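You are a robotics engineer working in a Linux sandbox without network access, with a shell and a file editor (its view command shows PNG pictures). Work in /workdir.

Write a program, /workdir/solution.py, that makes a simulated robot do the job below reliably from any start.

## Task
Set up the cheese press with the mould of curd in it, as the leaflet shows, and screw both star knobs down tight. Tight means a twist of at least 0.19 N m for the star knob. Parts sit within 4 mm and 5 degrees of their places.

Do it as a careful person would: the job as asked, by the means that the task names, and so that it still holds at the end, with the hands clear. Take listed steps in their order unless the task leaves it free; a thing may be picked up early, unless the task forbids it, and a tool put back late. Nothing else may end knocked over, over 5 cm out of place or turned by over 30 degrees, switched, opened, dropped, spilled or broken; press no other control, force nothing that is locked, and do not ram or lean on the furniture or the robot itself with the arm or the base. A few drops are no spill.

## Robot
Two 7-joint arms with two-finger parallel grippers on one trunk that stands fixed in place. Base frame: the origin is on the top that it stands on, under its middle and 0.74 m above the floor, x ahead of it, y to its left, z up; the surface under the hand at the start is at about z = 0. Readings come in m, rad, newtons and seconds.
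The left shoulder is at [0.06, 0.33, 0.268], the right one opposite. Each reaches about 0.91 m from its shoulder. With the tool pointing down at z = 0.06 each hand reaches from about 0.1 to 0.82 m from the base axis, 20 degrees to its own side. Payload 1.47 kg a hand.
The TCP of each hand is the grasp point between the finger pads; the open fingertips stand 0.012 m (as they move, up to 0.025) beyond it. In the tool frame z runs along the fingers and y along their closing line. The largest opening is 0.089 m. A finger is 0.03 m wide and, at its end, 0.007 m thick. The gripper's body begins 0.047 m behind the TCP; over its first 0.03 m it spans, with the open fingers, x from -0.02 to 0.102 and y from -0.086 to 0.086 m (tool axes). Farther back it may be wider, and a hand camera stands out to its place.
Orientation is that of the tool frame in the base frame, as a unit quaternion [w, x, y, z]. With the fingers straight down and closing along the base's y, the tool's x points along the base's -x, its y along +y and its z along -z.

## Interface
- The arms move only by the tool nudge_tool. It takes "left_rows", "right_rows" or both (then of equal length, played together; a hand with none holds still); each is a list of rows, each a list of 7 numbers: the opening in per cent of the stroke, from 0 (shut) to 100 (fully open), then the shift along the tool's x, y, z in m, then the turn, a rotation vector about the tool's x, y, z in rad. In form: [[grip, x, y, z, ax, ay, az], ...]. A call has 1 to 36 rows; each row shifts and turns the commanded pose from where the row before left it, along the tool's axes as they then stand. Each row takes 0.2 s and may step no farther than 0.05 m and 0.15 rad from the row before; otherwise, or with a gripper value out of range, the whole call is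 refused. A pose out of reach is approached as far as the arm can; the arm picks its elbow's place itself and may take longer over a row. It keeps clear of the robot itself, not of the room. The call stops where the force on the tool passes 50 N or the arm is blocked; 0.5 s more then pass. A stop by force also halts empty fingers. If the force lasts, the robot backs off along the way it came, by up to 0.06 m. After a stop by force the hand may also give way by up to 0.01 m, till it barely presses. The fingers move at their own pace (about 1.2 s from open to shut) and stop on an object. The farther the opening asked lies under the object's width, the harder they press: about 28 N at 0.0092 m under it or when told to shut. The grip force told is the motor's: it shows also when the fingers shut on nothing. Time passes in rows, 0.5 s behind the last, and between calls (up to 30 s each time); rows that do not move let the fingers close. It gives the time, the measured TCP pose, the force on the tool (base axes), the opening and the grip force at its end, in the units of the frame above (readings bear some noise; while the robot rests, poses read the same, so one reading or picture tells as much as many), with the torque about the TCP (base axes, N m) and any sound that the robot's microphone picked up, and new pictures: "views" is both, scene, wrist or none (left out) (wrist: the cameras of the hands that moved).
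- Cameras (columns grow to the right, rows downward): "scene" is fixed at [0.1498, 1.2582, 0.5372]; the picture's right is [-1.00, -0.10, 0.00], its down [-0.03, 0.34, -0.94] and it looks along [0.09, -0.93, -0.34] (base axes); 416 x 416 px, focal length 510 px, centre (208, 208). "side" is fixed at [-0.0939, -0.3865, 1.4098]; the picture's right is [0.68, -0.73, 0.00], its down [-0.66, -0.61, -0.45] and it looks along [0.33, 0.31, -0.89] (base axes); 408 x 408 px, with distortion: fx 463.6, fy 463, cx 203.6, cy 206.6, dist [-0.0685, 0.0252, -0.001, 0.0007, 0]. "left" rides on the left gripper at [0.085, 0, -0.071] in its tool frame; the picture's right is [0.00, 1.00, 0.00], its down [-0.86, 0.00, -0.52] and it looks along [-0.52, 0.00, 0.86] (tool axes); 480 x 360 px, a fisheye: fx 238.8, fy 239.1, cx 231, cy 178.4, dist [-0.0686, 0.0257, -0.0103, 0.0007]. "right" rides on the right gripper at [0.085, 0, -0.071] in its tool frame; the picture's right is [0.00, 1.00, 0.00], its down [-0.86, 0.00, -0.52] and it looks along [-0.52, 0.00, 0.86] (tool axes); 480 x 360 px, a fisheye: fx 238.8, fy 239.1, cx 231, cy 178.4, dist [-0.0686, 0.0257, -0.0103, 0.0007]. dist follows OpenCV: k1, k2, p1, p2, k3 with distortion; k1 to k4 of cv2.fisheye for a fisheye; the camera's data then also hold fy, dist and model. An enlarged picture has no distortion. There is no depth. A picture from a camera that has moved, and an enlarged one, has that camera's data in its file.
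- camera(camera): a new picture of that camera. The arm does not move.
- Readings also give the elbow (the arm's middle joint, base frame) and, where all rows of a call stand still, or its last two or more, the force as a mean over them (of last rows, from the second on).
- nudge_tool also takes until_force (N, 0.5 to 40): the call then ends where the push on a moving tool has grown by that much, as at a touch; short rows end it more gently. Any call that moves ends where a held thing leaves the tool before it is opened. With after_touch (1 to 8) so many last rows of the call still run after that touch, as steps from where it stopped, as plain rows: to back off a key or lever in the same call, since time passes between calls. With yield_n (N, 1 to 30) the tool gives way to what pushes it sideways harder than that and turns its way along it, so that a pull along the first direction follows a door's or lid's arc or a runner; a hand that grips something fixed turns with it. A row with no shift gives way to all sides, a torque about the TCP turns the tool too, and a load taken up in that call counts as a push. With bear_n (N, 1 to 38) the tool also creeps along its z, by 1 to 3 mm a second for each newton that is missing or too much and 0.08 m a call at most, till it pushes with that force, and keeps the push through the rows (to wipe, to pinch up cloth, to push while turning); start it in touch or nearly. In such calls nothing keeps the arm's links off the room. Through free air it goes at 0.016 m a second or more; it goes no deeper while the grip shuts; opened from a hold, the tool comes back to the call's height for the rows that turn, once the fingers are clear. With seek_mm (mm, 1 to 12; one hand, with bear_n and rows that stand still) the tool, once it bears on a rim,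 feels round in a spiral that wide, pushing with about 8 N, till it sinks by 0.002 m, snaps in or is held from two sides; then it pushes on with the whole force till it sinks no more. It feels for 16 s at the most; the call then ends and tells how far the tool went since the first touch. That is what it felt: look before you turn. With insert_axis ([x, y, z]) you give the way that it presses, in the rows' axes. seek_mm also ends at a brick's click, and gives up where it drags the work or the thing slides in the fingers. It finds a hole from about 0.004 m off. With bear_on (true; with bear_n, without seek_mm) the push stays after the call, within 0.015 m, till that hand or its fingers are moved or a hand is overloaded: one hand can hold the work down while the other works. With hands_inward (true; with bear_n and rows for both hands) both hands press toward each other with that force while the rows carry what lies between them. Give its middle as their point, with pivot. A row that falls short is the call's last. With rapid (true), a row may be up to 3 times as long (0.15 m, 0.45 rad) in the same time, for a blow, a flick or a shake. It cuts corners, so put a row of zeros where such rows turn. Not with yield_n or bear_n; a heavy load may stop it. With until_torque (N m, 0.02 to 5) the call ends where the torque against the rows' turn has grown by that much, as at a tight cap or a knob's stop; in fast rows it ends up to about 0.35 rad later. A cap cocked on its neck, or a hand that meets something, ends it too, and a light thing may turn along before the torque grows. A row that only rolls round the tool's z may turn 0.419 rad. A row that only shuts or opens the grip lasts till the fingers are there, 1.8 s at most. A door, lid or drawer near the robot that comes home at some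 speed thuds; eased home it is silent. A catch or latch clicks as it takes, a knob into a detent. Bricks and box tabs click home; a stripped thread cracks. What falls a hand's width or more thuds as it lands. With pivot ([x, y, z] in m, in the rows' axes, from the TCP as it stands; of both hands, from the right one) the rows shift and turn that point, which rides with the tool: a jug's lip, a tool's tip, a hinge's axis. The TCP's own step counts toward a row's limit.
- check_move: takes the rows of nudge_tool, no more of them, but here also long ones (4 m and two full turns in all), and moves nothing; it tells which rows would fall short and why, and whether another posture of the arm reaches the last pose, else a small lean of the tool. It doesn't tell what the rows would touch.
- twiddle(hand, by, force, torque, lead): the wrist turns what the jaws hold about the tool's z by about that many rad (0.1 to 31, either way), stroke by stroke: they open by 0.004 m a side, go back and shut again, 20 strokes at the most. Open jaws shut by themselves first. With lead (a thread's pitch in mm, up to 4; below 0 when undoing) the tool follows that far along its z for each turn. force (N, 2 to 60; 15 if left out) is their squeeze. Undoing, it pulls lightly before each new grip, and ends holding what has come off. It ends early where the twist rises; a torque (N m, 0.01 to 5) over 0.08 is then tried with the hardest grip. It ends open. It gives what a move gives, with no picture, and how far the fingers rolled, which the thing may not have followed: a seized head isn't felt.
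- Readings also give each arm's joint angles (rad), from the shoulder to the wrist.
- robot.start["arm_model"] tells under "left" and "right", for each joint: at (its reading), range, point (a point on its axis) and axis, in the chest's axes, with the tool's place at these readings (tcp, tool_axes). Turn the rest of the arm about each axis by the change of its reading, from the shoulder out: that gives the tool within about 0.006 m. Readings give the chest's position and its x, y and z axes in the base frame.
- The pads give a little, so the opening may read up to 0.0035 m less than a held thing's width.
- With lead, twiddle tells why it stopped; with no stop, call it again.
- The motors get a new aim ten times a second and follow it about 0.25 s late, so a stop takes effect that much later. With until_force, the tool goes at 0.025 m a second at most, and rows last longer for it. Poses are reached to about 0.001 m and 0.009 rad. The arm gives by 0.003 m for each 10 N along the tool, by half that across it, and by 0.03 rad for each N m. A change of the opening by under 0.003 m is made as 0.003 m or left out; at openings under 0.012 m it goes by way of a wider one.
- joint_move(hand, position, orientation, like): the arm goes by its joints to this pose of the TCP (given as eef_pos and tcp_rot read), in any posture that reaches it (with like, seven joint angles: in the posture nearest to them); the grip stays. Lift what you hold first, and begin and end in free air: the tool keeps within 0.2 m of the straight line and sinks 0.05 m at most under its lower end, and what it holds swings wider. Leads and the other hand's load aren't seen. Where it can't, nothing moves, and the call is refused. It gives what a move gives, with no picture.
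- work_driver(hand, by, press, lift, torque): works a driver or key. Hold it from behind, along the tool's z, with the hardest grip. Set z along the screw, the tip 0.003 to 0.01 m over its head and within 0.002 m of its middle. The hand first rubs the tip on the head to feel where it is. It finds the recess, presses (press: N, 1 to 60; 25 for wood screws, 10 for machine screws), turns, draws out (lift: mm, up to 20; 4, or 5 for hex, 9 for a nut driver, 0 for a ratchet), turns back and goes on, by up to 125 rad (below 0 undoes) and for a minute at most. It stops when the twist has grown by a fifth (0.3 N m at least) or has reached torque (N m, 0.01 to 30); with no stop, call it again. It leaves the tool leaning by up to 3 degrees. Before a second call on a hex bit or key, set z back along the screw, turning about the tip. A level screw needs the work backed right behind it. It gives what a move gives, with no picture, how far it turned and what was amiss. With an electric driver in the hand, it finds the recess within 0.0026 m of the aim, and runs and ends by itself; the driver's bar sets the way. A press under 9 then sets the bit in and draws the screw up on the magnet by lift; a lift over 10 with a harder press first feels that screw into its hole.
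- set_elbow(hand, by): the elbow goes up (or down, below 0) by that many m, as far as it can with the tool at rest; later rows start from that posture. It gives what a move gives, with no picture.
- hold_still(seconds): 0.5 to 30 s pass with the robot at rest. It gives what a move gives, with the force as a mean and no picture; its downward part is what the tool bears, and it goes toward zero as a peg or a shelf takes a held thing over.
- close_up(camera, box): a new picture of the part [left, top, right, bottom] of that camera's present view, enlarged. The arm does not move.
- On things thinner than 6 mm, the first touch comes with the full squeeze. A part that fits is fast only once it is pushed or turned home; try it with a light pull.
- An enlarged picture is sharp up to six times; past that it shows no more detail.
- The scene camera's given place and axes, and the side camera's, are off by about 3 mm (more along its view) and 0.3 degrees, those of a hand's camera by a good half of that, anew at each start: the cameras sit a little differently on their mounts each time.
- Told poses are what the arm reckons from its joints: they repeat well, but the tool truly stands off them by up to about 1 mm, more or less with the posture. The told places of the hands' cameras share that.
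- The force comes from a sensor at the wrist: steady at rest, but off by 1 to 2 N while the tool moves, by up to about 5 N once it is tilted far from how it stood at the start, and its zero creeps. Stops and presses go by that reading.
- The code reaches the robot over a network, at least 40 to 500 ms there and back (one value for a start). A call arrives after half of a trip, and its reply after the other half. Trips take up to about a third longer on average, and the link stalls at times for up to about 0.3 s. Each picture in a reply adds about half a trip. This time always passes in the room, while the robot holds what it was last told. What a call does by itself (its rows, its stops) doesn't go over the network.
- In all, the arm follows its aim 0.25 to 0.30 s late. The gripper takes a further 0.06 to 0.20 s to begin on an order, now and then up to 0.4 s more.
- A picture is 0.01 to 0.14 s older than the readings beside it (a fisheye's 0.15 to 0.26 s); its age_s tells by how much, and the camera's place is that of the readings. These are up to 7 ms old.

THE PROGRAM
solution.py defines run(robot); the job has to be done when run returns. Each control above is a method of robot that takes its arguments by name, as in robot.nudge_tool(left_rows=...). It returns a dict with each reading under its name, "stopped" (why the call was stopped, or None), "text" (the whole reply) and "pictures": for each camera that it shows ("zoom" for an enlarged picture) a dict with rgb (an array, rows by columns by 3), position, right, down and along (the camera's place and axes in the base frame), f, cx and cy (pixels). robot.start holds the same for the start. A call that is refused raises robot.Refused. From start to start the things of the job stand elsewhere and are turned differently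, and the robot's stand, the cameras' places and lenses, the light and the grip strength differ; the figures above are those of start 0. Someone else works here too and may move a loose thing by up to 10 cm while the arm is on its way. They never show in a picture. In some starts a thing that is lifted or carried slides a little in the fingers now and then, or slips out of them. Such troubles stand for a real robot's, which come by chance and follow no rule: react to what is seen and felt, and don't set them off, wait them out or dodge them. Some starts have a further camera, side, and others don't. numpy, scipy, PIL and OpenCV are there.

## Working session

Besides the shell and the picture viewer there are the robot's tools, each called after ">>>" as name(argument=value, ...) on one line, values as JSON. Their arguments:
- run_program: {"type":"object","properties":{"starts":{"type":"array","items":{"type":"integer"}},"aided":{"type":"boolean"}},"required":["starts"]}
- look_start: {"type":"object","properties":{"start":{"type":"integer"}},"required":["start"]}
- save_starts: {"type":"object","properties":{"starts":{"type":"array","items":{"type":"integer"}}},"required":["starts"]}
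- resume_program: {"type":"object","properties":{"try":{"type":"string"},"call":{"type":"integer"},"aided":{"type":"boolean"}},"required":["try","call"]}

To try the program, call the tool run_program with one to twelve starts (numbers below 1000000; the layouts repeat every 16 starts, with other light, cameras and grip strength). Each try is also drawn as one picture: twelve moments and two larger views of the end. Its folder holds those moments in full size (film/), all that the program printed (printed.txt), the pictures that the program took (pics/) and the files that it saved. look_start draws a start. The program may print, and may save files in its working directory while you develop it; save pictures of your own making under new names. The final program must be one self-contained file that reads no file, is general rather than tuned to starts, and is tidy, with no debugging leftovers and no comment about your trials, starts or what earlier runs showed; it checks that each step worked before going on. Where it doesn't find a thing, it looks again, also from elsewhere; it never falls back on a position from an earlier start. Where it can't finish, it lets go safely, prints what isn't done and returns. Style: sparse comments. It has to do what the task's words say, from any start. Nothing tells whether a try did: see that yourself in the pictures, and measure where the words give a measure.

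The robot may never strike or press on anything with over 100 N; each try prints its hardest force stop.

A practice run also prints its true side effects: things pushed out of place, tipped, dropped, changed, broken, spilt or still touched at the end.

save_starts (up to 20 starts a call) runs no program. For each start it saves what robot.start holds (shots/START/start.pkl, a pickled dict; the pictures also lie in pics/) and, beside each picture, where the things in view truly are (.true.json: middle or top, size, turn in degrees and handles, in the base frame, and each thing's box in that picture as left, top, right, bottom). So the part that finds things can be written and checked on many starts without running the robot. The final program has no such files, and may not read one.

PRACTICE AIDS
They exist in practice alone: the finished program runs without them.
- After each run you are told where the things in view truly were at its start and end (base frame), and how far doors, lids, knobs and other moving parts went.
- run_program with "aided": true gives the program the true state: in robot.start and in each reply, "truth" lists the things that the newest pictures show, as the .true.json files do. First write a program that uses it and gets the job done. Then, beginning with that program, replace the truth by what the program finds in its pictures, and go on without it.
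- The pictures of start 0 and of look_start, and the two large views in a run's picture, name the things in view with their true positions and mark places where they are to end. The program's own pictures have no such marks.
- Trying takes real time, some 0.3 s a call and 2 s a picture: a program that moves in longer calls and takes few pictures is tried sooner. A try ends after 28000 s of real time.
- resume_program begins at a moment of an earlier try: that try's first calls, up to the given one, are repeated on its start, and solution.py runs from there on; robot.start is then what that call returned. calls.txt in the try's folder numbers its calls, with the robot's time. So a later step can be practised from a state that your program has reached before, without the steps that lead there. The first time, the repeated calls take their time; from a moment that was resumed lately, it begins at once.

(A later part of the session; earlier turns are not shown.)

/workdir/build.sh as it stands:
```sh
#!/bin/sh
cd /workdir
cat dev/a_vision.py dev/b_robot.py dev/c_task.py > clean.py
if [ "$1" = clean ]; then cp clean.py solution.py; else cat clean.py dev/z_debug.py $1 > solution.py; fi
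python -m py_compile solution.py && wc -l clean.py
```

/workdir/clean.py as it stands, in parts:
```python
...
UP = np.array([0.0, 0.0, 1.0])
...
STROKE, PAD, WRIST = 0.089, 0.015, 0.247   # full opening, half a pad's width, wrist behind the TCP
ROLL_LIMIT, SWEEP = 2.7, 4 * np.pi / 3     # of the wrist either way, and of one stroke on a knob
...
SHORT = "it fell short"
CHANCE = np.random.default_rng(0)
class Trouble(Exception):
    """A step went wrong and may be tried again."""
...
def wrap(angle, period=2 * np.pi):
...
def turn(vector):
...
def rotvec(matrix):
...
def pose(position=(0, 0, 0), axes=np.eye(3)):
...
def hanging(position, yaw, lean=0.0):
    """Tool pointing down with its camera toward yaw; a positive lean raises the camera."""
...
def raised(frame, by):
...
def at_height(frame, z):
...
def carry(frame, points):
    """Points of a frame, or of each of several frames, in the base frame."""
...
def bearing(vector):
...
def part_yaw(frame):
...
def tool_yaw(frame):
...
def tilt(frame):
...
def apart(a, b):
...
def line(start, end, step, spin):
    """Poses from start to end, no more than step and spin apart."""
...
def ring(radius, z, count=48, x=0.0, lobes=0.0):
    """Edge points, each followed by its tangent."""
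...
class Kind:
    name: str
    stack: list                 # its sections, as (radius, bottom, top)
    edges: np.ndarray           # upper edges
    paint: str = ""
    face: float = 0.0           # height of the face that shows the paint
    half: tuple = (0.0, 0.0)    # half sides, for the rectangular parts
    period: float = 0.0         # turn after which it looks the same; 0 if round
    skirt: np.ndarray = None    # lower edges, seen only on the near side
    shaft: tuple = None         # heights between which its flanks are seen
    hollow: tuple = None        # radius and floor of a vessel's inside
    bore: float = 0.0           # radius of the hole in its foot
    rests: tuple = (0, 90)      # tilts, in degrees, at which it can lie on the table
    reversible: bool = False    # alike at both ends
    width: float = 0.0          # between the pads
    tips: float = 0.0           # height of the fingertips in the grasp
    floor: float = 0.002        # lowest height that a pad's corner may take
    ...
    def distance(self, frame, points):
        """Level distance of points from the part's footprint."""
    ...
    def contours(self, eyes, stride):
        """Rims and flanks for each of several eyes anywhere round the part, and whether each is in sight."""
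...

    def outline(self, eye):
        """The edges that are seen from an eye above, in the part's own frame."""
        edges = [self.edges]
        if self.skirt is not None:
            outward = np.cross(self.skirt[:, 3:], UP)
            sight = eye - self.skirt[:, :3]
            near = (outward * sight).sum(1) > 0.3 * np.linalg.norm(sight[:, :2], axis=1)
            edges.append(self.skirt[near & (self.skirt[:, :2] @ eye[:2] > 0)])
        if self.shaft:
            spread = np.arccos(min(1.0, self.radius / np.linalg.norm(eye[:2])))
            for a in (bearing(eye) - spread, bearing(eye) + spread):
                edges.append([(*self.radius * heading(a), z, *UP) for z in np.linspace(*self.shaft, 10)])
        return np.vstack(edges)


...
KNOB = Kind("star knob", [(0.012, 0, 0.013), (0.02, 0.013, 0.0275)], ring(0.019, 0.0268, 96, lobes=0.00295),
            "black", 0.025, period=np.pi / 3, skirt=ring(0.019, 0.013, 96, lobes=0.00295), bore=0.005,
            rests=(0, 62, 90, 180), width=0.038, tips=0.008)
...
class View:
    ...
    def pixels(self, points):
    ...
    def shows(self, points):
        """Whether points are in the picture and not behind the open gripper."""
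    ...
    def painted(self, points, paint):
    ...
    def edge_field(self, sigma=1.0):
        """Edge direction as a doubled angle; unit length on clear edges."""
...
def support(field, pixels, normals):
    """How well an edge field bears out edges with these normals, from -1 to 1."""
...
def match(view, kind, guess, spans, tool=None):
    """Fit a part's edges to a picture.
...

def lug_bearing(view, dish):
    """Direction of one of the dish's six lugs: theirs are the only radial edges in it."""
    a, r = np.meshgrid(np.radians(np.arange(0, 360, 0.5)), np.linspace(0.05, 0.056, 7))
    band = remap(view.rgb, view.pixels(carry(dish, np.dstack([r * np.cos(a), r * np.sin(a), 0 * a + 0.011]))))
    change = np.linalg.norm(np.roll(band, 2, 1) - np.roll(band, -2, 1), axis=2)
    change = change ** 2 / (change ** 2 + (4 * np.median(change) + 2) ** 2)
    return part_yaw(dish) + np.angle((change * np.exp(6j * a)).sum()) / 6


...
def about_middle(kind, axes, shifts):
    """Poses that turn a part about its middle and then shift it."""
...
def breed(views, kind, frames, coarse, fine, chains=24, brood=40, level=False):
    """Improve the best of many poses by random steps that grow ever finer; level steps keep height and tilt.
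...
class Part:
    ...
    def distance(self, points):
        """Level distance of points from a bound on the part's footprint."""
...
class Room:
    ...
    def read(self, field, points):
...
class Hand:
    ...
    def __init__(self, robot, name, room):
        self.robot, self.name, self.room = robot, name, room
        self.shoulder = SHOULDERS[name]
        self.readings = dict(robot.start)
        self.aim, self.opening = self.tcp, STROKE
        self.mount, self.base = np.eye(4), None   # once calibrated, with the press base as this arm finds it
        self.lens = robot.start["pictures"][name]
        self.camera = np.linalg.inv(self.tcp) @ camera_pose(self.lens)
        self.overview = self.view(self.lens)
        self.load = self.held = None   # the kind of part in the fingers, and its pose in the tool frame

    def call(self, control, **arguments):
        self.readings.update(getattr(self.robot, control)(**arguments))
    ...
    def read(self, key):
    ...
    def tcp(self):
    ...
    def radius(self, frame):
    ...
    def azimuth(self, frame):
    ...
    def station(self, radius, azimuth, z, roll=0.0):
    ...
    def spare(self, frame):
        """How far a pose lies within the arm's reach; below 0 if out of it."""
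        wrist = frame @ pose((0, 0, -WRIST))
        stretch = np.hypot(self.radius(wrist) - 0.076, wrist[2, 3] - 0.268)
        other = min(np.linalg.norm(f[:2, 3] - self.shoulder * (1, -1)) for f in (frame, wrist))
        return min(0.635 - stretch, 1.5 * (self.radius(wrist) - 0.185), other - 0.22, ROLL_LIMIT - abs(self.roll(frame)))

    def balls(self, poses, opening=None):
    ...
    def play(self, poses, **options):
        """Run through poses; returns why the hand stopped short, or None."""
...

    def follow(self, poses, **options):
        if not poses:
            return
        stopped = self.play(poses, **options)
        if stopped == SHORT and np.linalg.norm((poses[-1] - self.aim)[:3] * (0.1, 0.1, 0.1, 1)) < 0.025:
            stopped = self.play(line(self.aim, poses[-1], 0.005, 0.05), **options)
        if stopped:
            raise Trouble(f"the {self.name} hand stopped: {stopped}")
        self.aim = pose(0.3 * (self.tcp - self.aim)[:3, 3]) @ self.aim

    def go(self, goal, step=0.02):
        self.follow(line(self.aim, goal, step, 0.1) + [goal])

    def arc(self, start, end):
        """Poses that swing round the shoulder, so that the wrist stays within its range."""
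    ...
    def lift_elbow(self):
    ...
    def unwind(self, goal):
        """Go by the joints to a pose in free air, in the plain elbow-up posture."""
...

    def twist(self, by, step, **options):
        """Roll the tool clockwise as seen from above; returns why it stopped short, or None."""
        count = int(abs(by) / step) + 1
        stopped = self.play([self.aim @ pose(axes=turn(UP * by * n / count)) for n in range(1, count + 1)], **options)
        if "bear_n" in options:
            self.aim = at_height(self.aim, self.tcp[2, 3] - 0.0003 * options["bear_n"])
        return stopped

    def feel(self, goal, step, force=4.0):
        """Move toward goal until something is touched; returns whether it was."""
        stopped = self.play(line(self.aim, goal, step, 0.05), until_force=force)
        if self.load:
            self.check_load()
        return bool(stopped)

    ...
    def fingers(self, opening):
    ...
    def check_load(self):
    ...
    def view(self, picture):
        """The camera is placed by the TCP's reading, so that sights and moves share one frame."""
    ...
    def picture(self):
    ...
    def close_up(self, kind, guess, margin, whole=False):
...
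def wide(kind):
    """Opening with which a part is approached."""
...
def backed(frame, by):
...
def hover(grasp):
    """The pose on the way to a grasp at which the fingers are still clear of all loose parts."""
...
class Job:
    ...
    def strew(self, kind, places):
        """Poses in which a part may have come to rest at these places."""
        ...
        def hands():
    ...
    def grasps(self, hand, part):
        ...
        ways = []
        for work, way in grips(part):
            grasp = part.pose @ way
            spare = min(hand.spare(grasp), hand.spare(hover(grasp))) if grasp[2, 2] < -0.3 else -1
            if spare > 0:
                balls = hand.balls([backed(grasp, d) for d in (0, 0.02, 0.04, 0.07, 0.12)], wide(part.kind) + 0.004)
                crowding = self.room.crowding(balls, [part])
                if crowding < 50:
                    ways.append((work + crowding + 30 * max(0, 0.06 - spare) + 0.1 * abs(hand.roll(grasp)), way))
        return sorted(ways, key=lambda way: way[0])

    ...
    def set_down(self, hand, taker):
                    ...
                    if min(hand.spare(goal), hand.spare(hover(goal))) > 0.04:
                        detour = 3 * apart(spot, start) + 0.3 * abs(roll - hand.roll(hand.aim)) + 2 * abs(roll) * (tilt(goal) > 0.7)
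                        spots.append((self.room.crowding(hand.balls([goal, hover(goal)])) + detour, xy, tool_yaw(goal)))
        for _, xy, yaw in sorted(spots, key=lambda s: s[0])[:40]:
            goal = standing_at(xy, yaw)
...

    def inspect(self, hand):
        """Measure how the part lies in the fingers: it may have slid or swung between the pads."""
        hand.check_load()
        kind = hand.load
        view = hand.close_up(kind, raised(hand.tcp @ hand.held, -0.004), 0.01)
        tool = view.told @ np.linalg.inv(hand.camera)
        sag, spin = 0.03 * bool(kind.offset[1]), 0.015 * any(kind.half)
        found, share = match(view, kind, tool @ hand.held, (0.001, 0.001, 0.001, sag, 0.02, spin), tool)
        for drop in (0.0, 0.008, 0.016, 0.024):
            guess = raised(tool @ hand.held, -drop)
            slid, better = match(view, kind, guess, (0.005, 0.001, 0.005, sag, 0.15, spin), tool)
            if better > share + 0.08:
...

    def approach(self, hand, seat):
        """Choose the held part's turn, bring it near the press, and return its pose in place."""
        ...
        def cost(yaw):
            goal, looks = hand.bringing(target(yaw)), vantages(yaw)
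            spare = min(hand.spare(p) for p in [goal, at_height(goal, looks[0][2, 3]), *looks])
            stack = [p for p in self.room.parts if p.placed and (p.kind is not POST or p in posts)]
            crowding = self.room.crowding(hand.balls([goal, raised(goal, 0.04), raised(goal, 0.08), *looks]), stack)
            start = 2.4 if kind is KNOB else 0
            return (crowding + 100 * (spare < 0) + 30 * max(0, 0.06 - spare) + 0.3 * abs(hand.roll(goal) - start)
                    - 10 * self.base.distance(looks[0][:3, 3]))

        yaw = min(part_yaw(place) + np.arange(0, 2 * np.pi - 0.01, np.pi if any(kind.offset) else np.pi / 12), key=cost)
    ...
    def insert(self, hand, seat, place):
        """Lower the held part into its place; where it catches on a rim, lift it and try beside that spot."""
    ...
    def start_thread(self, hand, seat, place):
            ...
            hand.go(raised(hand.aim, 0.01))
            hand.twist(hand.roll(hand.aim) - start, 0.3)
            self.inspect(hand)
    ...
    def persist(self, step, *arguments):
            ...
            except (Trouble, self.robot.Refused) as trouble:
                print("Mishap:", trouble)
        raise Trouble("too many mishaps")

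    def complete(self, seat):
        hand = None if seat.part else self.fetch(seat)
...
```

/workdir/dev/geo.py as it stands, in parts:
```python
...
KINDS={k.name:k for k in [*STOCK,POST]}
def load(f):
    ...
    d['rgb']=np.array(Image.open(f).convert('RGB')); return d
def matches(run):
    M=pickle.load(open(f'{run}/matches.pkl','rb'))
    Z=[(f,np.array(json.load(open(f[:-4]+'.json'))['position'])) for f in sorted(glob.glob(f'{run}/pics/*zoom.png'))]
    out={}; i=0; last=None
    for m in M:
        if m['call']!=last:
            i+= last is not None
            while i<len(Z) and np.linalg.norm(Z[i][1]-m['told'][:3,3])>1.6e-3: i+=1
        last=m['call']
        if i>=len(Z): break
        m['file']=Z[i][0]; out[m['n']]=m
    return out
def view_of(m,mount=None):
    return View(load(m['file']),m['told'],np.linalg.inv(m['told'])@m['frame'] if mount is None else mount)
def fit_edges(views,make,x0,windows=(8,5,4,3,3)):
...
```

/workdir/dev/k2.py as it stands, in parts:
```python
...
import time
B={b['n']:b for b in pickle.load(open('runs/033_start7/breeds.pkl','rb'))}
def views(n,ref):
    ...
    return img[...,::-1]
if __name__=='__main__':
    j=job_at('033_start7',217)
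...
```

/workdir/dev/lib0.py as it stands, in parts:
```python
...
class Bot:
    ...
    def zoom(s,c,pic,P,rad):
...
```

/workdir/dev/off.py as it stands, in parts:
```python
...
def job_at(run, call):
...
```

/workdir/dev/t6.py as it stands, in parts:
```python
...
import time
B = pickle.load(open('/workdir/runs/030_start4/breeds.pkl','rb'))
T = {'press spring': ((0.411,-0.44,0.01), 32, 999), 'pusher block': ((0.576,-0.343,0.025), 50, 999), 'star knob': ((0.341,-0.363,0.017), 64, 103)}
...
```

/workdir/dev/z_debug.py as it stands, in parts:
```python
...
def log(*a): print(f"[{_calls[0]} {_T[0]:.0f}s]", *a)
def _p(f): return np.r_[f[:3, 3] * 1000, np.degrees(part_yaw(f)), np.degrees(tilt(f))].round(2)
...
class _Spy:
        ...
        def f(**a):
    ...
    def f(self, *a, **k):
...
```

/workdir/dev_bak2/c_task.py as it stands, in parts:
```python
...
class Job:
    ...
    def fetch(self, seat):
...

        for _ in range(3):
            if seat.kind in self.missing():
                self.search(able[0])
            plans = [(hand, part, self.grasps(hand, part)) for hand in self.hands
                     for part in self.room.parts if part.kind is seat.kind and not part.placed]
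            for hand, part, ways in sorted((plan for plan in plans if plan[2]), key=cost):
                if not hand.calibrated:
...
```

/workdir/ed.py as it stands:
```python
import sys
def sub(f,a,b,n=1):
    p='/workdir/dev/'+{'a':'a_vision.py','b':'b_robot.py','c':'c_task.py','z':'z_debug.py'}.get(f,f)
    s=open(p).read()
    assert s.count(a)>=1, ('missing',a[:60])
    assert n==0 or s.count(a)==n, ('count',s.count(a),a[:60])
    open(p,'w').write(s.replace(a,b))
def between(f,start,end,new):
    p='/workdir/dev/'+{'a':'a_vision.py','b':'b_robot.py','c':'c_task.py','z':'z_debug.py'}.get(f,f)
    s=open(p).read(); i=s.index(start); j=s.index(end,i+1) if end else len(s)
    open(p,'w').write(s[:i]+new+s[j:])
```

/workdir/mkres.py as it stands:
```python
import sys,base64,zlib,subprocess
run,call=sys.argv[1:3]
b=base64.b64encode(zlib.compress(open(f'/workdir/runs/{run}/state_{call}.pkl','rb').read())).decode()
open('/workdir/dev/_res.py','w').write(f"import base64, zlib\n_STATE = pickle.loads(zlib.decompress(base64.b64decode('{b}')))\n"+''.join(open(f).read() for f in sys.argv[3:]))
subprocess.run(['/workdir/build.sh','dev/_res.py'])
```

View /workdir/m.png

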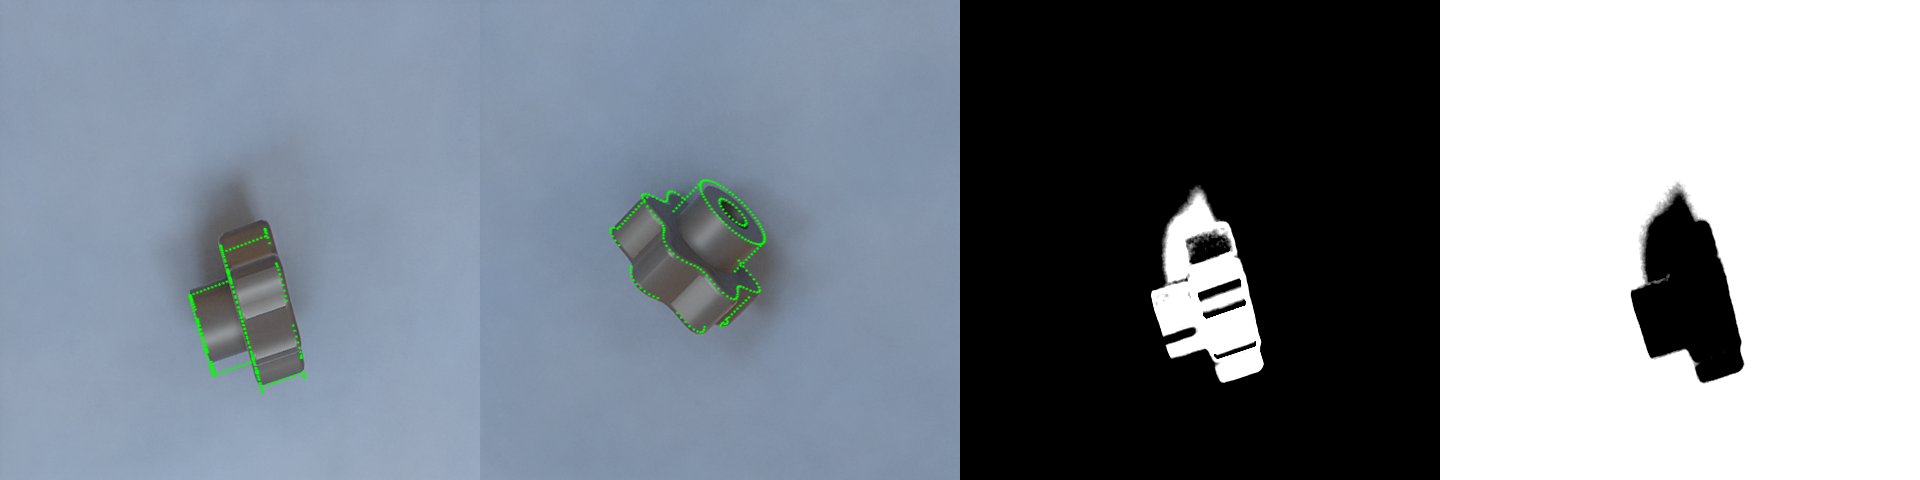

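```bash
cd /workdir; cat > dev/k3.py <<'E'
import sys
exec(open('/workdir/dev/k2.py').read().split("if __name__")[0])
def mk(share,n,wp,wt,os):
    def agreement(view, kind, frames, blur, stride=3):
        sigma = max(1.0, blur * view.picture["f"] / np.linalg.norm(np.median(frames[:, :3, 3], 0) - view.eye))
        field, merits, shares = view.edge_field(sigma), [], []
        halo = ring(1.15 * np.hypot(kind.extent, kind.height / 2), 0, 8)[:, :3] @ view.frame[:3, :3].T
        for some in np.array_split(frames, 1 + len(frames) // 2000):
            edges, seen = kind.contours(carry(np.linalg.inv(some), view.eye[None])[:, 0], stride)
            points = carry(some, edges[..., :3])
            seen &= view.shows(points)
            normals = view.normals(points, carry(some, edges[..., 3:]) - some[:, None, :3, 3])
            borne = (support(field, view.pixels(points), normals) - 0.2) * seen
            one_sided = np.abs((np.maximum(borne, 0) * (normals @ (1, 1j)) ** 2).mean(1))
            inner = carry(some, share * kind.rims[::len(kind.rims) // n, :3] + (1-share) * kind.middle)
            paint = wp*(view.painted(inner, kind.paint).mean(1) - view.painted(carry(some, kind.middle[None]) + halo, kind.paint).mean(1)) - wt*view.painted(inner, "table").mean(1)
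            merits.append(borne.mean(1) - os * one_sided + paint)
            shares.append((borne > 0.3).sum(1) / np.maximum(seen.sum(1), 0.4 * seen.shape[1]))
        return np.concatenate(merits), np.concatenate(shares)
    return agreement
cases=[]
for run in ['030_start4','031_start5','032_start5','033_start7','034_start104','034_start105']:
    B={b['n']:b for b in pickle.load(open(f'runs/{run}/breeds.pkl','rb'))}
    ns=sorted(B); wide=None
    for n in ns:
        b=B[n]
        if b['views'][0][0].get('model')=='fisheye': wide=n
        if len(b['views'])==2 and n+1 in B and len(B[n+1]['views'])==2 and B[n+1]['kind']==b['kind']:
            cases.append((run,n,KINDS[b['kind']],views(n,wide),B[n+1]['found']))
    if run=='033_start7':
        ax=Rotation.from_euler('ZYZ',[(np.degrees(bearing(B[112]['found'][:,2])),90,90)],degrees=True).as_matrix()
        for n,w in ((64,62),(106,104)): cases.append((run,n,KNOB,views(n,w),about_middle(KNOB,ax,np.array([0.499,-0.563,0.019])-KNOB.middle)[0]))
j=job_at('033_start7',217); j.room.parts=[]
sel=[c for c in cases if c[2] is KNOB or not c[4][2,2]>0.99]
print(len(cases),len(sel))
for par in eval(sys.argv[1]):
    agreement=mk(*par); out=[]
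    for run,n,kind,V,truth in sel:
        mid=carry(truth,kind.middle); c=kind.blur
        fr,m=breed(V[:1],kind,j.strew(kind,mid+(0.002,-0.002,0)+CHANCE.normal(0,c,(4000,3))),c,c/5,12); m1=m[0]
        ray=(carry(fr[0],kind.middle)-V[0].eye)*np.linspace(-.1,.1,21)[:,None]
        seeds=np.concatenate([j.strew(kind,carry(fr[0],kind.middle)+CHANCE.normal(0,c,(4000,3))),[pose(s)@f for f in fr for s in ray]])
        fr,m=breed(V,kind,seeds,c,0.0005,12)
        d=fr[0][:3,2]@truth[:3,2]; d=abs(d) if kind.reversible else d
        ok=d>0.95 and np.linalg.norm(carry(fr[0],kind.middle)-mid)<0.004
        out.append(f"{kind.name[-4:]}{n}:{m1:.2f}/{m[0]:.2f}{'' if ok else 'XX'}")
    print(par,' '.join(out),flush=True)
E
timeout 550 python dev/k3.py "[(0.6,12,.3,.3,.6),(0.85,24,.3,.8,.6),(0.85,24,.3,1.2,.3)]"
```

```text
53 38
(0.6, 12, 0.3, 0.3, 0.6) ring36:0.72/0.69 lock54:0.68/0.66 knob61:0.18/0.21XX knob68:0.00/0.00XX knob74:0.07/0.12XX knob84:0.00/0.06XX knob90:0.18/0.20XX knob101:0.23/0.23XX disc141:0.00/0.00XX disc147:0.00/0.00XX disc153:0.21/0.12XX disc159:0.00/0.00XX disc165:0.00/0.07XX disc171:0.11/0.09XX disc172:0.33/0.16XX ring36:0.60/0.58 ring41:0.58/0.57 ring42:0.60/0.56 ring46:0.52/0.52 lock66:0.24/0.10XX ring37:0.68/0.56 ring41:0.55/0.58 lock58:0.33/0.17XX lock86:0.00/0.00XX lock92:0.00/0.00XX lock98:0.35/0.20XX lock114:0.00/0.00XX lock131:0.71/0.69 knob144:0.56/0.51 disc164:0.24/0.23XX disc174:0.00/0.00XX knob26:0.36/0.36 knob56:0.59/0.50 knob60:0.54/0.52 knob111:0.41/0.41 knob64:0.47/0.32XX knob106:0.36/0.28XX knob116:0.54/0.53
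(0.85, 24, 0.3, 0.8, 0.6) ring36:0.72/0.68 lock54:0.71/0.57 knob61:0.13/0.16XX knob68:0.00/0.00XX knob74:0.06/0.11XX knob84:0.00/0.06XX knob90:0.14/0.12XX knob101:0.16/0.13XX disc141:0.00/0.00XX disc147:0.00/0.00XX disc153:0.20/0.10XX disc159:0.00/0.00XX disc165:0.00/0.04XX disc171:0.16/0.09XX disc172:0.32/0.20XX ring36:0.62/0.57 ring41:0.60/0.57 ring42:0.59/0.56 ring46:0.48/0.50 lock66:0.16/0.07XX ring37:0.68/0.56 ring41:0.46/0.54 lock58:0.28/0.12XX lock86:0.00/0.00XX lock92:0.00/0.00XX lock98:0.40/0.19XX lock114:0.00/0.00XX lock131:0.72/0.67 knob144:0.45/0.41 disc164:0.23/0.20XX disc174:0.00/0.00XX knob26:0.39/0.28 knob56:0.56/0.52 knob60:0.53/0.49 knob111:0.30/0.32 knob64:0.42/0.21XX knob106:0.24/0.22 knob116:0.49/0.47
(0.85, 24, 0.3, 1.2, 0.3) ring36:0.72/0.69 lock54:0.75/0.71 knob61:0.22/0.22XX knob68:0.00/0.00XX knob74:0.09/0.12XX knob84:0.00/0.06XX knob90:0.21/0.23XX knob101:0.20/0.18XX disc141:0.00/0.00XX disc147:0.00/0.00XX disc153:0.20/0.11XX disc159:0.00/0.00XX disc165:0.00/0.06XX disc171:0.14/0.11XX disc172:0.33/0.22XX ring36:0.68/0.60 ring41:0.64/0.53 ring42:0.65/0.60 ring46:0.59/0.57 lock66:0.23/0.13XX ring37:0.68/0.56 ring41:0.53/0.61 lock58:0.30/0.14XX lock86:0.00/0.00XX lock92:0.00/0.00XX lock98:0.35/0.23XX lock114:0.00/0.00XX lock131:0.71/0.71 knob144:0.43/0.42 disc164:0.24/0.14XX disc174:0.00/0.00XX knob26:0.55/0.31 knob56:0.60/0.55 knob60:0.57/0.52 knob111:0.32/0.38 knob64:0.52/0.24XX knob106:0.32/0.21 knob116:0.50/0.46
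```

```bash
cd /workdir; cat > /tmp/p1.py <<'E'
import sys; sys.path.insert(0,'/workdir')
from ed import *
between('c','    def inspect(self, hand):','    def approach(', '''    def inspect(self, hand):
        """Measure how the part lies in the fingers: it may have slid down or swung between the pads."""
        hand.check_load()
        view = hand.close_up(hand.load, raised(hand.tcp @ hand.held, -0.004), 0.01)
        tool = view.told @ np.linalg.inv(hand.camera)
        found, share = match_held(view, hand.load, tool, hand.held)
        if share > 0.35:
            hand.held = np.linalg.inv(tool) @ found
        return share > 0.35

''')
sub('a','''def lug_bearing(''','''def match_held(view, kind, tool, held):
    """Fit a part in the fingers. Size tells little of its distance, so a sideways shift is tried last."""
    sag, spin = 0.03 * bool(kind.offset[1]), 0.015 * any(kind.half)
    found, share = match(view, kind, tool @ held, (0.0002, 0.001, 0.001, sag, 0.02, spin), tool)
    for slack in (0.0002, 0.005):
        for drop in np.arange(0, 0.026, 0.005):
            slid, better = match(view, kind, raised(tool @ held, -drop), (slack, 0.001, 0.003, sag, 0.15, spin), tool)
            if better > share + 0.08:
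                found, share = slid, better
        if share > 0.35:
            break
    return found, share


def lug_bearing(''')
E
python /tmp/p1.py; ./build.sh
cat > dev/t7.py <<'E'
exec(open('/workdir/dev/geo.py').read())
import time
for run in sys.argv[1:]:
    M=matches('runs/'+run); seen=set()
    for n,m in M.items():
        if m['tool'] is None or m['call'] in seen: continue
        seen.add(m['call']); k=KINDS[m['kind']]; tool=m['tool']
        old=None
        for q in M.values():
            if q['call']==m['call'] and (old is None or q['share']>old['share']+0.08): old=q
        t=time.time(); f,s=match_held(view_of(m),k,tool,np.linalg.inv(tool)@m['guess']); t=time.time()-t
        D=lambda f: np.r_[(f-m['guess'])[:3,3]@tool[:3,:3]*1000, np.degrees(rotvec(tool[:3,:3].T@f[:3,:3]@m['guess'][:3,:3].T@tool[:3,:3]))[1]].round(1)
        if np.abs(D(f)-D(old['found'])).max()>0.7 or s<0.6 or np.abs(D(f)).max()>1.5: print(run,n,k.name,f"old {old['share']:.2f}",D(old['found']),f"new {s:.2f}",D(f),f"{t:.1f}s")
    print(run,len(seen))
E
python dev/t7.py 027_start101 027_start102 033_start7 034_start103 034_start104 034_start105
```

```text
1560 clean.py
027_start101 0
027_start102 22 whey dish old 0.80 [-1.3 -0.1  0.3 -0.1] new 0.63 [-0.3 -0.1  0.4 -0.7] 0.4s
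027_start102 2
033_start7 0
034_start103 0
034_start104 44 follower disc old 0.76 [-1.6  0.1  1.2  0.3] new 0.50 [ 0.1 -0.2 -0.1  0.4] 0.3s
034_start104 56 press bar old 0.89 [ 0.5 -0.4  3.7  3. ] new 0.89 [ 0.5 -0.4  3.6  3.1] 0.6s
034_start104 132 star knob old 0.73 [-7.6  0.   5.5  0.6] new 0.54 [ 1.2  0.3 -0.7  4.8] 0.3s
034_start104 135 star knob old 0.68 [-1.  -0.   5.1 -1.6] new 0.73 [ 0.1 -0.   5.2  0.1] 0.3s
034_start104 139 star knob old 0.66 [0.4 0.1 4.3 0.5] new 0.67 [0.2 0.1 4.4 0.4] 0.3s
034_start104 145 star knob old 0.70 [ 0.6 -0.1  1.6  0.1] new 0.72 [-0.1 -0.1  2.1 -0.3] 0.3s
034_start104 22
034_start105 0
```

```bash
cd /workdir; for r in 034_start103 034_start105 027_start101; do ls runs/$r/pics/*zoom.png | wc -l; grep -c close_up runs/$r/calls.txt; done; ls runs/034_start103/pics | grep png | tr '\n' ' ' | cut -c1-600; grep "close_up\|camera" runs/034_start103/calls.txt | head -12
```

```text
72
72
87
87
90
90
000_left.png 000_right.png 000_scene.png 000_side.png 006_left.png 010_right.png 019_right.png 020_zoom.png 021_zoom.png 023_zoom.png 024_zoom.png 025_zoom.png 026_zoom.png 030_right.png 031_zoom.png 032_zoom.png 033_zoom.png 034_zoom.png 036_zoom.png 039_right.png 041_zoom.png 042_zoom.png 046_right.png 055_left.png 056_zoom.png 057_zoom.png 061_left.png 064_left.png 068_left.png 073_zoom.png 076_zoom.png 080_zoom.png 083_zoom.png 087_zoom.png 091_zoom.png 094_zoom.png 100_zoom.png 111_zoom.png 119_zoom.png 127_zoom.png 131_zoom.png 134_zoom.png 138_zoom.png 141_zoom.png 144_zoom.png 148_zoom
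5 8.6 s camera
8 14.4 s camera
15 26.9 s camera
16 30.8 s close_up
17 31.6 s close_up
18 32.4 s close_up
19 33.4 s close_up
20 34.2 s close_up
21 34.9 s close_up
24 39.7 s camera
25 42.4 s close_up
26 43.1 s close_up
```

```bash
cd /workdir; python - <<'E'
s=open('dev/geo.py').read()
i=s.index('def matches(run)'); j=s.index('def view_of')
s=s[:i]+'''def matches(run):
    M=pickle.load(open(f'{run}/matches.pkl','rb'))
    Z=dict(zip([int(l.split()[0]) for l in open(f'{run}/calls.txt') if 'close_up' in l],sorted(glob.glob(f'{run}/pics/*zoom.png'),key=lambda f:int(f.split('/')[-1].split('_')[0]))))
    C=sorted({m['call'] for m in M}); Zc=sorted(Z)
    P={c:np.array(json.load(open(f[:-4]+'.json'))['position']) for c,f in Z.items()}
    out={}; i=-1; last=None
    for m in M:
        if m['call']!=last:
            k=next((k for k in range(i+1,len(Zc)) if np.linalg.norm(P[Zc[k]]-m['told'][:3,3])<4e-3),None)
            if k is None: continue
            i=k
        last=m['call']; m['file']=Z[Zc[i]]; out[m['n']]=m
    return out
'''+s[j:]
open('dev/geo.py','w').write(s)
from ed import *
sub('a','''    def outline(self, eye):
        """The edges that are seen from an eye above, in the part's own frame."""
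        edges = [self.edges]
        if self.skirt is not None:
            outward = np.cross(self.skirt[:, 3:], UP)
            sight = eye - self.skirt[:, :3]
            near = (outward * sight).sum(1) > 0.3 * np.linalg.norm(sight[:, :2], axis=1)
            edges.append(self.skirt[near & (self.skirt[:, :2] @ eye[:2] > 0)])
''','''    def outline(self, eye):
        """The edges that are seen from an eye above, in the part's own frame."""
        edges = [self.edges]
        if self.skirt is not None:
            sight = eye - self.skirt[:, :3]
            facing = (np.cross(self.skirt[:, 3:], UP) * sight).sum(1) / np.linalg.norm(sight, axis=1)
            near = self.skirt[:, :2] @ eye[:2] > 0
            edges = [self.edges[(facing < 0.15) & ~near | (facing < -0.1)], self.skirt[(facing > 0.15) & near]]
''')
E
./build.sh;  python dev/t7.py 027_start101 027_start102 033_start7 034_start103 034_start104 034_start105
```

```text
1560 clean.py
027_start101 35 curd mould old 0.77 [-1.3 -1.1  0.7  0.2] new 0.55 [ 1.  -0.9 -0.2  1. ] 0.4s
027_start101 54 press bar old 0.89 [-0.1 -0.1  3.9  3.2] new 0.87 [ 0.5 -0.1  3.4  3.4] 0.7s
027_start101 73 press spring old 0.86 [-0.7  0.3 -0.5  0.3] new 0.85 [ 0.1  0.3 -0.9  0.6] 0.2s
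027_start101 11
027_start102 22 whey dish old 0.80 [-1.3 -0.1  0.3 -0.1] new 0.63 [-0.3 -0.1  0.4 -0.7] 0.4s
027_start102 40 follower disc old 0.83 [-0.7 -0.1 -0.3  0.2] new 0.80 [ 0.1 -0.1 -0.9  0.5] 0.3s
027_start102 45 follower disc old 0.82 [ 1.6  0.1 -0.1  4.5] new 0.81 [ 1.9 -0.  -0.4  4.6] 0.3s
027_start102 133 press spring old 0.81 [ 1.7 -0.1  8.1  0.4] new 0.81 [ 0.9 -0.1  8.6  0.1] 0.3s
027_start102 210 press spring old 0.80 [ 2.6 -0.2 13.9  0.1] new 0.80 [ 2.7 -0.2 13.9  0.1] 0.3s
027_start102 48
033_start7 28 star knob old 0.79 [ 0.8 -0.   0.2  0.3] new 0.88 [ 1.3 -0.1  2.   6.2] 0.3s
033_start7 33 star knob old 0.73 [-7.4  0.1  4.6 -1.1] new 0.73 [-0.2  0.1 -0.4 -1.1] 0.3s
033_start7 5
034_start103 24 whey dish old 0.73 [-1.1 -0.1  0.2  0.3] new 0.59 [-0.4 -0.3  1.5 -1. ] 0.6s
034_start103 91 star knob old 0.67 [-5.7 -0.   3.4 -0.2] new 0.69 [-0.3  0.  -0.4 -1.3] 0.3s
034_start103 96 star knob old 0.70 [ 0.4  0.1 -0.9 -0. ] new 0.70 [-0.2  0.1 -0.5 -0.8] 0.3s
034_start103 13
034_start104 44 follower disc old 0.76 [-1.6  0.1  1.2  0.3] new 0.50 [ 0.1 -0.2 -0.1  0.4] 0.3s
034_start104 56 press bar old 0.89 [ 0.5 -0.4  3.7  3. ] new 0.89 [ 0.5 -0.4  3.6  3.1] 0.7s
034_start104 132 star knob old 0.73 [-7.6  0.   5.5  0.6] new 0.66 [ 0.2 -0.  -0.5  1.1] 0.3s
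034_start104 135 star knob old 0.68 [-1.  -0.   5.1 -1.6] new 0.60 [-0.3 -0.   5.4 -0.9] 0.3s
034_start104 139 star knob old 0.66 [0.4 0.1 4.3 0.5] new 0.56 [0.7 0.1 4.  1.8] 0.3s
034_start104 145 star knob old 0.70 [ 0.6 -0.1  1.6  0.1] new 0.76 [-0.1 -0.1  2.1 -0.5] 0.3s
034_start104 22
034_start105 24 whey dish old 0.71 [-1.4 -0.   0.8  0.1] new 0.52 [ 0.3 -0.6 -0.4  1.1] 0.6s
034_start105 36 curd mould old 0.79 [ 1.  -0.9  5.   0.4] new 0.80 [ 0.2 -0.1  5.7  0.1] 0.5s
034_start105 42 follower disc old 0.75 [-0.8 -0.1  0.4  0.1] new 0.58 [ 0.  -0.1 -0.2  0.2] 0.3s
034_start105 120 star knob old 0.66 [0.5 0.  3.6 0.9] new 0.70 [0.1 0.1 3.8 0.3] 0.3s
034_start105 13
```

```bash
cd /workdir; python - <<'E'
from ed import *
between('a','def match_held(','def lug_bearing(','''def match_held(view, kind, tool, held):
    """Fit a part in the fingers, where it may have slid down or swung between the pads."""
    sag, spin = 0.03 * bool(kind.offset[1]), 0.015 * any(kind.half)
    found, share = match(view, kind, tool @ held, (0.001, 0.001, 0.001, sag, 0.02, spin), tool)
    for drop in np.arange(0, 0.026, 0.005):
        slid, better = match(view, kind, raised(tool @ held, -drop), (0.001, 0.001, 0.003, sag, 0.15, spin), tool)
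        if better > share + 0.08:
            found, share = slid, better
    return found, share


''')
E
./build.sh;  python dev/t7.py 027_start101 027_start102 033_start7 034_start103 034_start104 034_start105 | grep "old"
```

```text
1557 clean.py
027_start101 54 press bar old 0.89 [-0.1 -0.1  3.9  3.2] new 0.89 [ 0.1 -0.1  3.7  3.2] 0.6s
027_start102 45 follower disc old 0.82 [ 1.6  0.1 -0.1  4.5] new 0.82 [ 1.6  0.1 -0.2  4.5] 0.5s
027_start102 133 press spring old 0.81 [ 1.7 -0.1  8.1  0.4] new 0.81 [ 1.1 -0.1  8.4  0.2] 0.4s
027_start102 210 press spring old 0.80 [ 2.6 -0.2 13.9  0.1] new 0.80 [ 2.1 -0.1 14.3 -0.2] 0.4s
033_start7 33 star knob old 0.73 [-7.4  0.1  4.6 -1.1] new 0.74 [ 0.3  0.1 -0.8 -0.6] 0.5s
034_start103 91 star knob old 0.67 [-5.7 -0.   3.4 -0.2] new 0.68 [ 0.   0.  -0.7 -1.2] 0.5s
034_start104 44 follower disc old 0.76 [-1.6  0.1  1.2  0.3] new 0.76 [-1.6  0.1  1.2  0.3] 0.6s
034_start104 56 press bar old 0.89 [ 0.5 -0.4  3.7  3. ] new 0.89 [ 0.5 -0.4  3.7  3. ] 0.7s
034_start104 132 star knob old 0.73 [-7.6  0.   5.5  0.6] new 0.73 [-0.6 -0.1  0.1  0.6] 0.5s
034_start104 135 star knob old 0.68 [-1.  -0.   5.1 -1.6] new 0.60 [-0.2 -0.   5.3 -1. ] 0.6s
034_start104 139 star knob old 0.66 [0.4 0.1 4.3 0.5] new 0.59 [ 0.1  0.1  4.5 -0.8] 0.6s
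034_start104 145 star knob old 0.70 [ 0.6 -0.1  1.6  0.1] new 0.74 [ 0.7 -0.1  1.6  0.3] 0.5s
034_start105 36 curd mould old 0.79 [ 1.  -0.9  5.   0.4] new 0.79 [ 1.  -1.   5.   0.4] 0.6s
034_start105 120 star knob old 0.66 [0.5 0.  3.6 0.9] new 0.70 [0.2 0.1 3.7 0.5] 0.6s
```

```bash
cd /workdir; python - <<'E'
from ed import *
sub('a','''            near = self.skirt[:, :2] @ eye[:2] > 0
            edges = [self.edges[(facing < 0.15) & ~near | (facing < -0.1)], self.skirt[(facing > 0.15) & near]]
''','''            edges = [self.edges[facing < 0.1], self.skirt[(facing > 0.1) & (self.skirt[:, :2] @ eye[:2] > 0)]]
''')
sub('a','''skirt: np.ndarray = None    # lower edges, seen only on the near side''','''skirt: np.ndarray = None    # lower edges; on the near side they stand in for a rounded top's''')
E
./build.sh;  python dev/t7.py 033_start7 034_start103 034_start104 034_start105 | grep "knob"
cat > dev/t8.py <<'E'
exec(open('/workdir/dev/geo.py').read())
for run in sys.argv[1:]:
    for n,m in matches('runs/'+run).items():
        if m['tool'] is None and m['kind']=='star knob':
            f,s=match(view_of(m),KNOB,m['guess'],m['spans'])
            print(run,n,f"old {m['share']:.2f} new {s:.2f}",((f-m['found'])[:2,3]*1000).round(1),round(np.degrees(wrap(part_yaw(f)-part_yaw(m['found']),np.pi/3)),1))
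E
python dev/t8.py 027_start101 027_start102 033_start7 034_start103 034_start104 034_start105; cat dev/t_det2.py
```

```text
1556 clean.py
033_start7 33 star knob old 0.73 [-7.4  0.1  4.6 -1.1] new 0.83 [-1.5  0.1  0.5 -2.9] 0.6s
033_start7 36 star knob old 0.72 [-0.2 -0.1  0.2  0. ] new 0.58 [-0.  -0.1  0.1 -0.4] 0.6s
034_start103 91 star knob old 0.67 [-5.7 -0.   3.4 -0.2] new 0.69 [ 0.   0.  -0.7 -1.2] 0.5s
034_start104 132 star knob old 0.73 [-7.6  0.   5.5  0.6] new 0.73 [-0.6 -0.1  0.1  0.6] 0.6s
034_start104 135 star knob old 0.68 [-1.  -0.   5.1 -1.6] new 0.60 [-0.1 -0.   5.3 -1. ] 0.6s
034_start104 139 star knob old 0.66 [0.4 0.1 4.3 0.5] new 0.59 [ 0.1  0.1  4.4 -0.8] 0.6s
034_start104 145 star knob old 0.70 [ 0.6 -0.1  1.6  0.1] new 0.75 [ 0.7 -0.1  1.6  0.3] 0.6s
034_start105 120 star knob old 0.66 [0.5 0.  3.6 0.9] new 0.72 [0.2 0.1 3.7 0.5] 0.5s
027_start101 4 old 0.85 new 0.84 [ 0.1 -0.1] 0.2
027_start101 8 old 0.98 new 0.98 [-0.1  0. ] 0.0
027_start102 4 old 0.89 new 0.81 [-0.1  0.1] -0.0
027_start102 11 old 0.86 new 0.93 [-0.3  0. ] 0.6
033_start7 4 old 0.92 new 0.94 [-0.  0.] 0.1
033_start7 6 old 0.88 new 0.90 [ 0.2 -0. ] -0.1
033_start7 23 old 0.85 new 0.80 [-0. -0.] 0.0
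033_start7 32 old 0.80 new 0.72 [0. 0.] 0.0
033_start7 53 old 0.81 new 0.77 [0. 0.] -0.0
034_start103 4 old 0.90 new 0.89 [-0.1  0.1] -0.0
034_start103 6 old 0.85 new 0.86 [ 0.2 -0.1] -0.1
034_start103 85 old 0.83 new 0.78 [0. 0.] 0.0
034_start103 90 old 0.89 new 0.90 [-0. -0.] 0.1
034_start103 94 old 0.87 new 0.82 [-0. -0.] -0.0
034_start104 11 old 0.27 new 0.34 [-0.5 -1.3] -6.3
034_start104 12 old 0.92 new 0.95 [-0.2 -0. ] 0.4
034_start104 13 old 0.83 new 0.81 [0. 0.] -0.0
034_start104 125 old 0.87 new 0.83 [0. 0.] 0.0
034_start104 130 old 0.88 new 0.87 [ 0. -0.] 0.0
034_start104 143 old 0.81 new 0.89 [0. 0.] -0.0
034_start105 3 old 1.00 new 1.00 [-0.1 -0.1] 0.1
034_start105 8 old 0.92 new 0.91 [-0.  0.] 0.1
034_start105 108 old 0.79 new 0.80 [-0.  0.] 0.0
034_start105 113 old 0.87 new 0.88 [0. 0.] -0.0
034_start105 118 old 0.72 new 0.67 [0. 0.] -0.0
exec(open('dev/t_det.py').read().split("if __name__")[0])
for s in (2,6,12):
  for f in sorted(glob.glob(f'runs/007_start{s}/pics/*t.png')):
    v=View(load(f),np.eye(4)); t0=time.time()
    C=sorted([c for k in STOCK for c in candidates(v,k)],key=lambda c:-c[0]); out=[]; done=[]
    for sc,k,p in C:
        if np.linalg.norm(p[:2,3]-v.eye[:2])>0.33: continue
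        if any(kk.distance(pp,p[:,3])<0.01 for kk,pp in done): continue
        d=min(np.linalg.norm(p[:2,3]-t['centre'][:2]) for t in truth(s) if t['name']==k.name)
        if d<0.02: done.append((k,p)); out.append(f"{k.name.split()[-1]}:{sc:.2f}/{int(d*1000)}")
        else: out.append(f"[{k.name.split()[-1]}:{sc:.2f}]")
    print(s,f[-14:],round(time.time()-t0,1),' '.join(out))
```

```bash
cd /workdir; cat > /tmp/p2.py <<'E'
import sys; sys.path.insert(0,'/workdir')
from ed import *
sub('a','''    sag, spin = 0.03 * bool(kind.offset[1]), 0.015 * any(kind.half)
    found, share = match(view, kind, tool @ held''','''    sag, swing, spin = 0.03 * bool(kind.offset[1]), 0.02 if kind is KNOB else 0.15, 0.015 * any(kind.half)
    found, share = match(view, kind, tool @ held''')
sub('a','(0.001, 0.001, 0.003, sag, 0.15, spin)','(0.001, 0.001, 0.003, sag, swing, spin)')
sub('b','''        return min(0.635 - stretch, 1.5 * (self.radius(wrist) - 0.185), other - 0.22, ROLL_LIMIT - abs(self.roll(frame)))
''','''        fold = min(self.radius(wrist) - 0.185, stretch - 0.125)
        return min(0.635 - stretch, 1.5 * fold, other - 0.22, ROLL_LIMIT - abs(self.roll(frame)))

    def strain(self, frame, *others):
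        """A cost for poses at the edge of the arm's reach, and for working where something went wrong before."""
        spare = min(map(self.spare, (frame, *others)))
        likeness = [np.exp(-(apart(frame, p) / 0.04) ** 2 - 5 * ((frame - p)[:3, :3] ** 2).sum()) for p in self.mishaps]
        return 100 * (spare < 0) + 30 * max(0, 0.06 - spare) + 4 * sum(likeness)
''')
sub('b','''        self.load = self.held = None   # the kind of part in the fingers, and its pose in the tool frame
''','''        self.load = self.held = None   # the kind of part in the fingers, and its pose in the tool frame
        self.mishaps = []              # the poses at which they happened
''')
between('b','    def follow(self','    def go(self','''    def follow(self, poses, **options):
        low = any(carry(p, (0, 0, -WRIST))[2] < 0.2 for p in poses)
        count = 8 if low else 999
        for part in (poses[first:first + count] for first in range(0, len(poses), count)):
            if low:
                self.lift_elbow()
            stopped = self.play(part, **options)
            if stopped == SHORT and np.linalg.norm((part[-1] - self.aim)[:3] * (0.1, 0.1, 0.1, 1)) < 0.025:
                stopped = self.play(line(self.aim, part[-1], 0.005, 0.05), **options)
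            if stopped:
                raise Trouble(f"the {self.name} hand stopped: {stopped}")
            self.aim = pose(0.3 * (self.tcp - self.aim)[:3, 3]) @ self.aim

''')
sub('b','''        stopped = self.play(line(self.aim, goal, step, 0.05), until_force=force)
        if self.load:
''','''        for _ in range(3):
            stopped = self.play(line(self.aim, goal, step, 0.05), until_force=force)
            if stopped != SHORT:
                break
        if self.load:
''')
between('b','    def twist(self','    def feel(self','''    def twist(self, by, step, **options):
        """Turn clockwise, as seen from above, about the load's axis or the tool's; returns why it stopped, or None."""
        count = int(abs(by) / step) + 1
        axis = self.held @ hanging((0, 0, 0), 0) if self.load else np.eye(4)
        turns = [axis @ pose(axes=turn(UP * by * n / count)) @ np.linalg.inv(axis) for n in range(1, count + 1)]
        stopped = self.play([self.aim @ t for t in turns], **options)
        if "bear_n" in options:
            self.aim = at_height(self.aim, self.tcp[2, 3] - 0.0003 * options["bear_n"])
        return stopped

''')
sub('c','hand.twist(hand.roll(hand.aim) - start, 0.3)','hand.twist(hand.roll(hand.aim) - start, 0.14)')
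sub('c','''            spare = min(hand.spare(grasp), hand.spare(hover(grasp))) if grasp[2, 2] < -0.3 else -1
            if spare > 0:
                balls = hand.balls([backed(grasp, d) for d in (0, 0.02, 0.04, 0.07, 0.12)], wide(part.kind) + 0.004)
                crowding = self.room.crowding(balls, [part])
                if crowding < 50:
                    ways.append((work + crowding + 30 * max(0, 0.06 - spare) + 0.1 * abs(hand.roll(grasp)), way))
''','''            strain = hand.strain(grasp, hover(grasp)) if grasp[2, 2] < -0.3 else np.inf
            if strain < 100:
                balls = hand.balls([backed(grasp, d) for d in (0, 0.02, 0.04, 0.07, 0.12)], wide(part.kind) + 0.004)
                crowding = self.room.crowding(balls, [part])
                if crowding < 50:
                    ways.append((work + crowding + strain + 0.1 * abs(hand.roll(grasp)), way))
''')
sub('c','''                        detour = 3 * apart(spot, start) + 0.3 * abs(roll - hand.roll(hand.aim)) + 2 * abs(roll) * (tilt(goal) > 0.7)
                        spots.append((self.room.crowding(hand.balls([goal, hover(goal)])) + detour, xy, tool_yaw(goal)))
''','''                        detour = 3 * apart(spot, start) + 0.3 * abs(roll - hand.roll(hand.aim)) + 4 * abs(roll) * (tilt(goal) > 0.7)
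                        crowding = self.room.crowding(hand.balls([goal, hover(goal)]))
                        spots.append((crowding + hand.strain(goal) + detour, xy, tool_yaw(goal)))
''')
sub('c','''            spare = min(hand.spare(p) for p in [goal, at_height(goal, looks[0][2, 3]), *looks])
''','''            strain = hand.strain(goal, at_height(goal, looks[0][2, 3]), *looks)
''')
sub('c','''            return (crowding + 100 * (spare < 0) + 30 * max(0, 0.06 - spare) + 0.3 * abs(hand.roll(goal) - start)
                    - 10 * self.base.distance(looks[0][:3, 3]))
''','''            return crowding + strain + 0.3 * abs(hand.roll(goal) - start) - 10 * self.base.distance(looks[0][:3, 3])
''')
sub('c','''                print("Mishap:", trouble)
''','''                print("Mishap:", trouble)
                for hand in self.hands:
                    hand.mishaps.append(hand.aim)
''')
E
python /tmp/p2.py
cat > dev/e7.py <<'E'
def _exp(self):
    h = self.hands[1]
    log("q", h.read("joint angles"), _p(h.tcp), h.read("elbow"))
    def tryit(name, f):
        try: f(); log("### OK", name, np.array(h.read("joint angles")), _p(h.tcp)); return True
        except (self.robot.Refused, Trouble) as e: log("### no", name, str(e)[:60])
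    for r, a, z, roll in [(0.3, 0, 0.4, 0), (0.4, 0.5, 0.45, 0), (0.4, h.azimuth(h.aim), 0.4, 0), (0.4, h.azimuth(h.aim), 0.5, 2), (0.4, h.azimuth(h.aim), 0.5, -2), (0.3, -1, 0.4, 0), (0.5, h.azimuth(h.aim), 0.4, 0)]:
        if tryit((r, a, z, roll), lambda: h.unwind(h.station(r, a, z, roll))): break
Job.run = _exp
E
python mkres.py 033_start7 347 dev/e7.py
```

```text
1574 clean.py
```

>>> resume_program(try="033_start7", call=348)

```text
start 7: the program ran to its end; ended at 618 s after 4 calls; force stops 0; side effects: none; picture: runs/035_start7/film.png
truly, at the start (base frame, m): press base middle [0.361, -0.065, 0.111], turned -101.0 degrees; whey dish middle [0.406, 0.284, 0.012], turned -156.0 degrees; curd mould middle [0.585, -0.28, 0.037], turned 56.0 degrees; follower disc middle [0.254, 0.16, 0.019], turned -84.0 degrees; pusher block middle [0.374, -0.398, 0.032], turned -74.0 degrees; press bar middle [0.136, -0.024, 0.009], turned -80.0 degrees; press spring middle [0.451, 0.131, 0.018], turned -24.0 degrees; thrust washer middle [0.286, -0.251, 0.005], turned -27.0 degrees; press spring middle [0.235, 0.302, 0.018], turned 24.0 degrees; thrust washer middle [0.445, -0.328, 0.005], turned 21.0 degrees; star knob middle [0.517, -0.16, 0.014], turned 24.0 degrees; star knob middle [0.105, -0.191, 0.014], turned 125.0 degrees; leaflet middle [0.622, 0.218, 0.133], turned -90.0 degrees
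truly, at the end (base frame, m): press base middle [0.361, -0.065, 0.111], turned -101.0 degrees; whey dish middle [0.406, 0.284, 0.012], turned -156.0 degrees; curd mould middle [0.241, -0.6, 0.037], turned 122.0 degrees; follower disc middle [0.254, 0.16, 0.019], turned -84.0 degrees; pusher block middle [0.374, -0.398, 0.032], turned -74.0 degrees; press bar middle [0.136, -0.024, 0.009], turned -80.0 degrees; press spring middle [0.451, 0.131, 0.018], turned -24.0 degrees; thrust washer middle [0.286, -0.251, 0.005], turned -27.0 degrees; press spring middle [0.235, 0.302, 0.018], turned 24.0 degrees; thrust washer middle [0.445, -0.328, 0.005], turned 21.0 degrees; star knob middle [0.451, -0.543, 0.019], turned 10.0 degrees; star knob middle [0.105, -0.191, 0.014], turned 125.0 degrees
[351 618s] ### OK (0.3, 0, 0.4, 0) [ 0.005 -0.564 -0.003  2.061  0.     1.644 -0.002] [ 359.5  -329.9   399.8     0.23    0.11]
```

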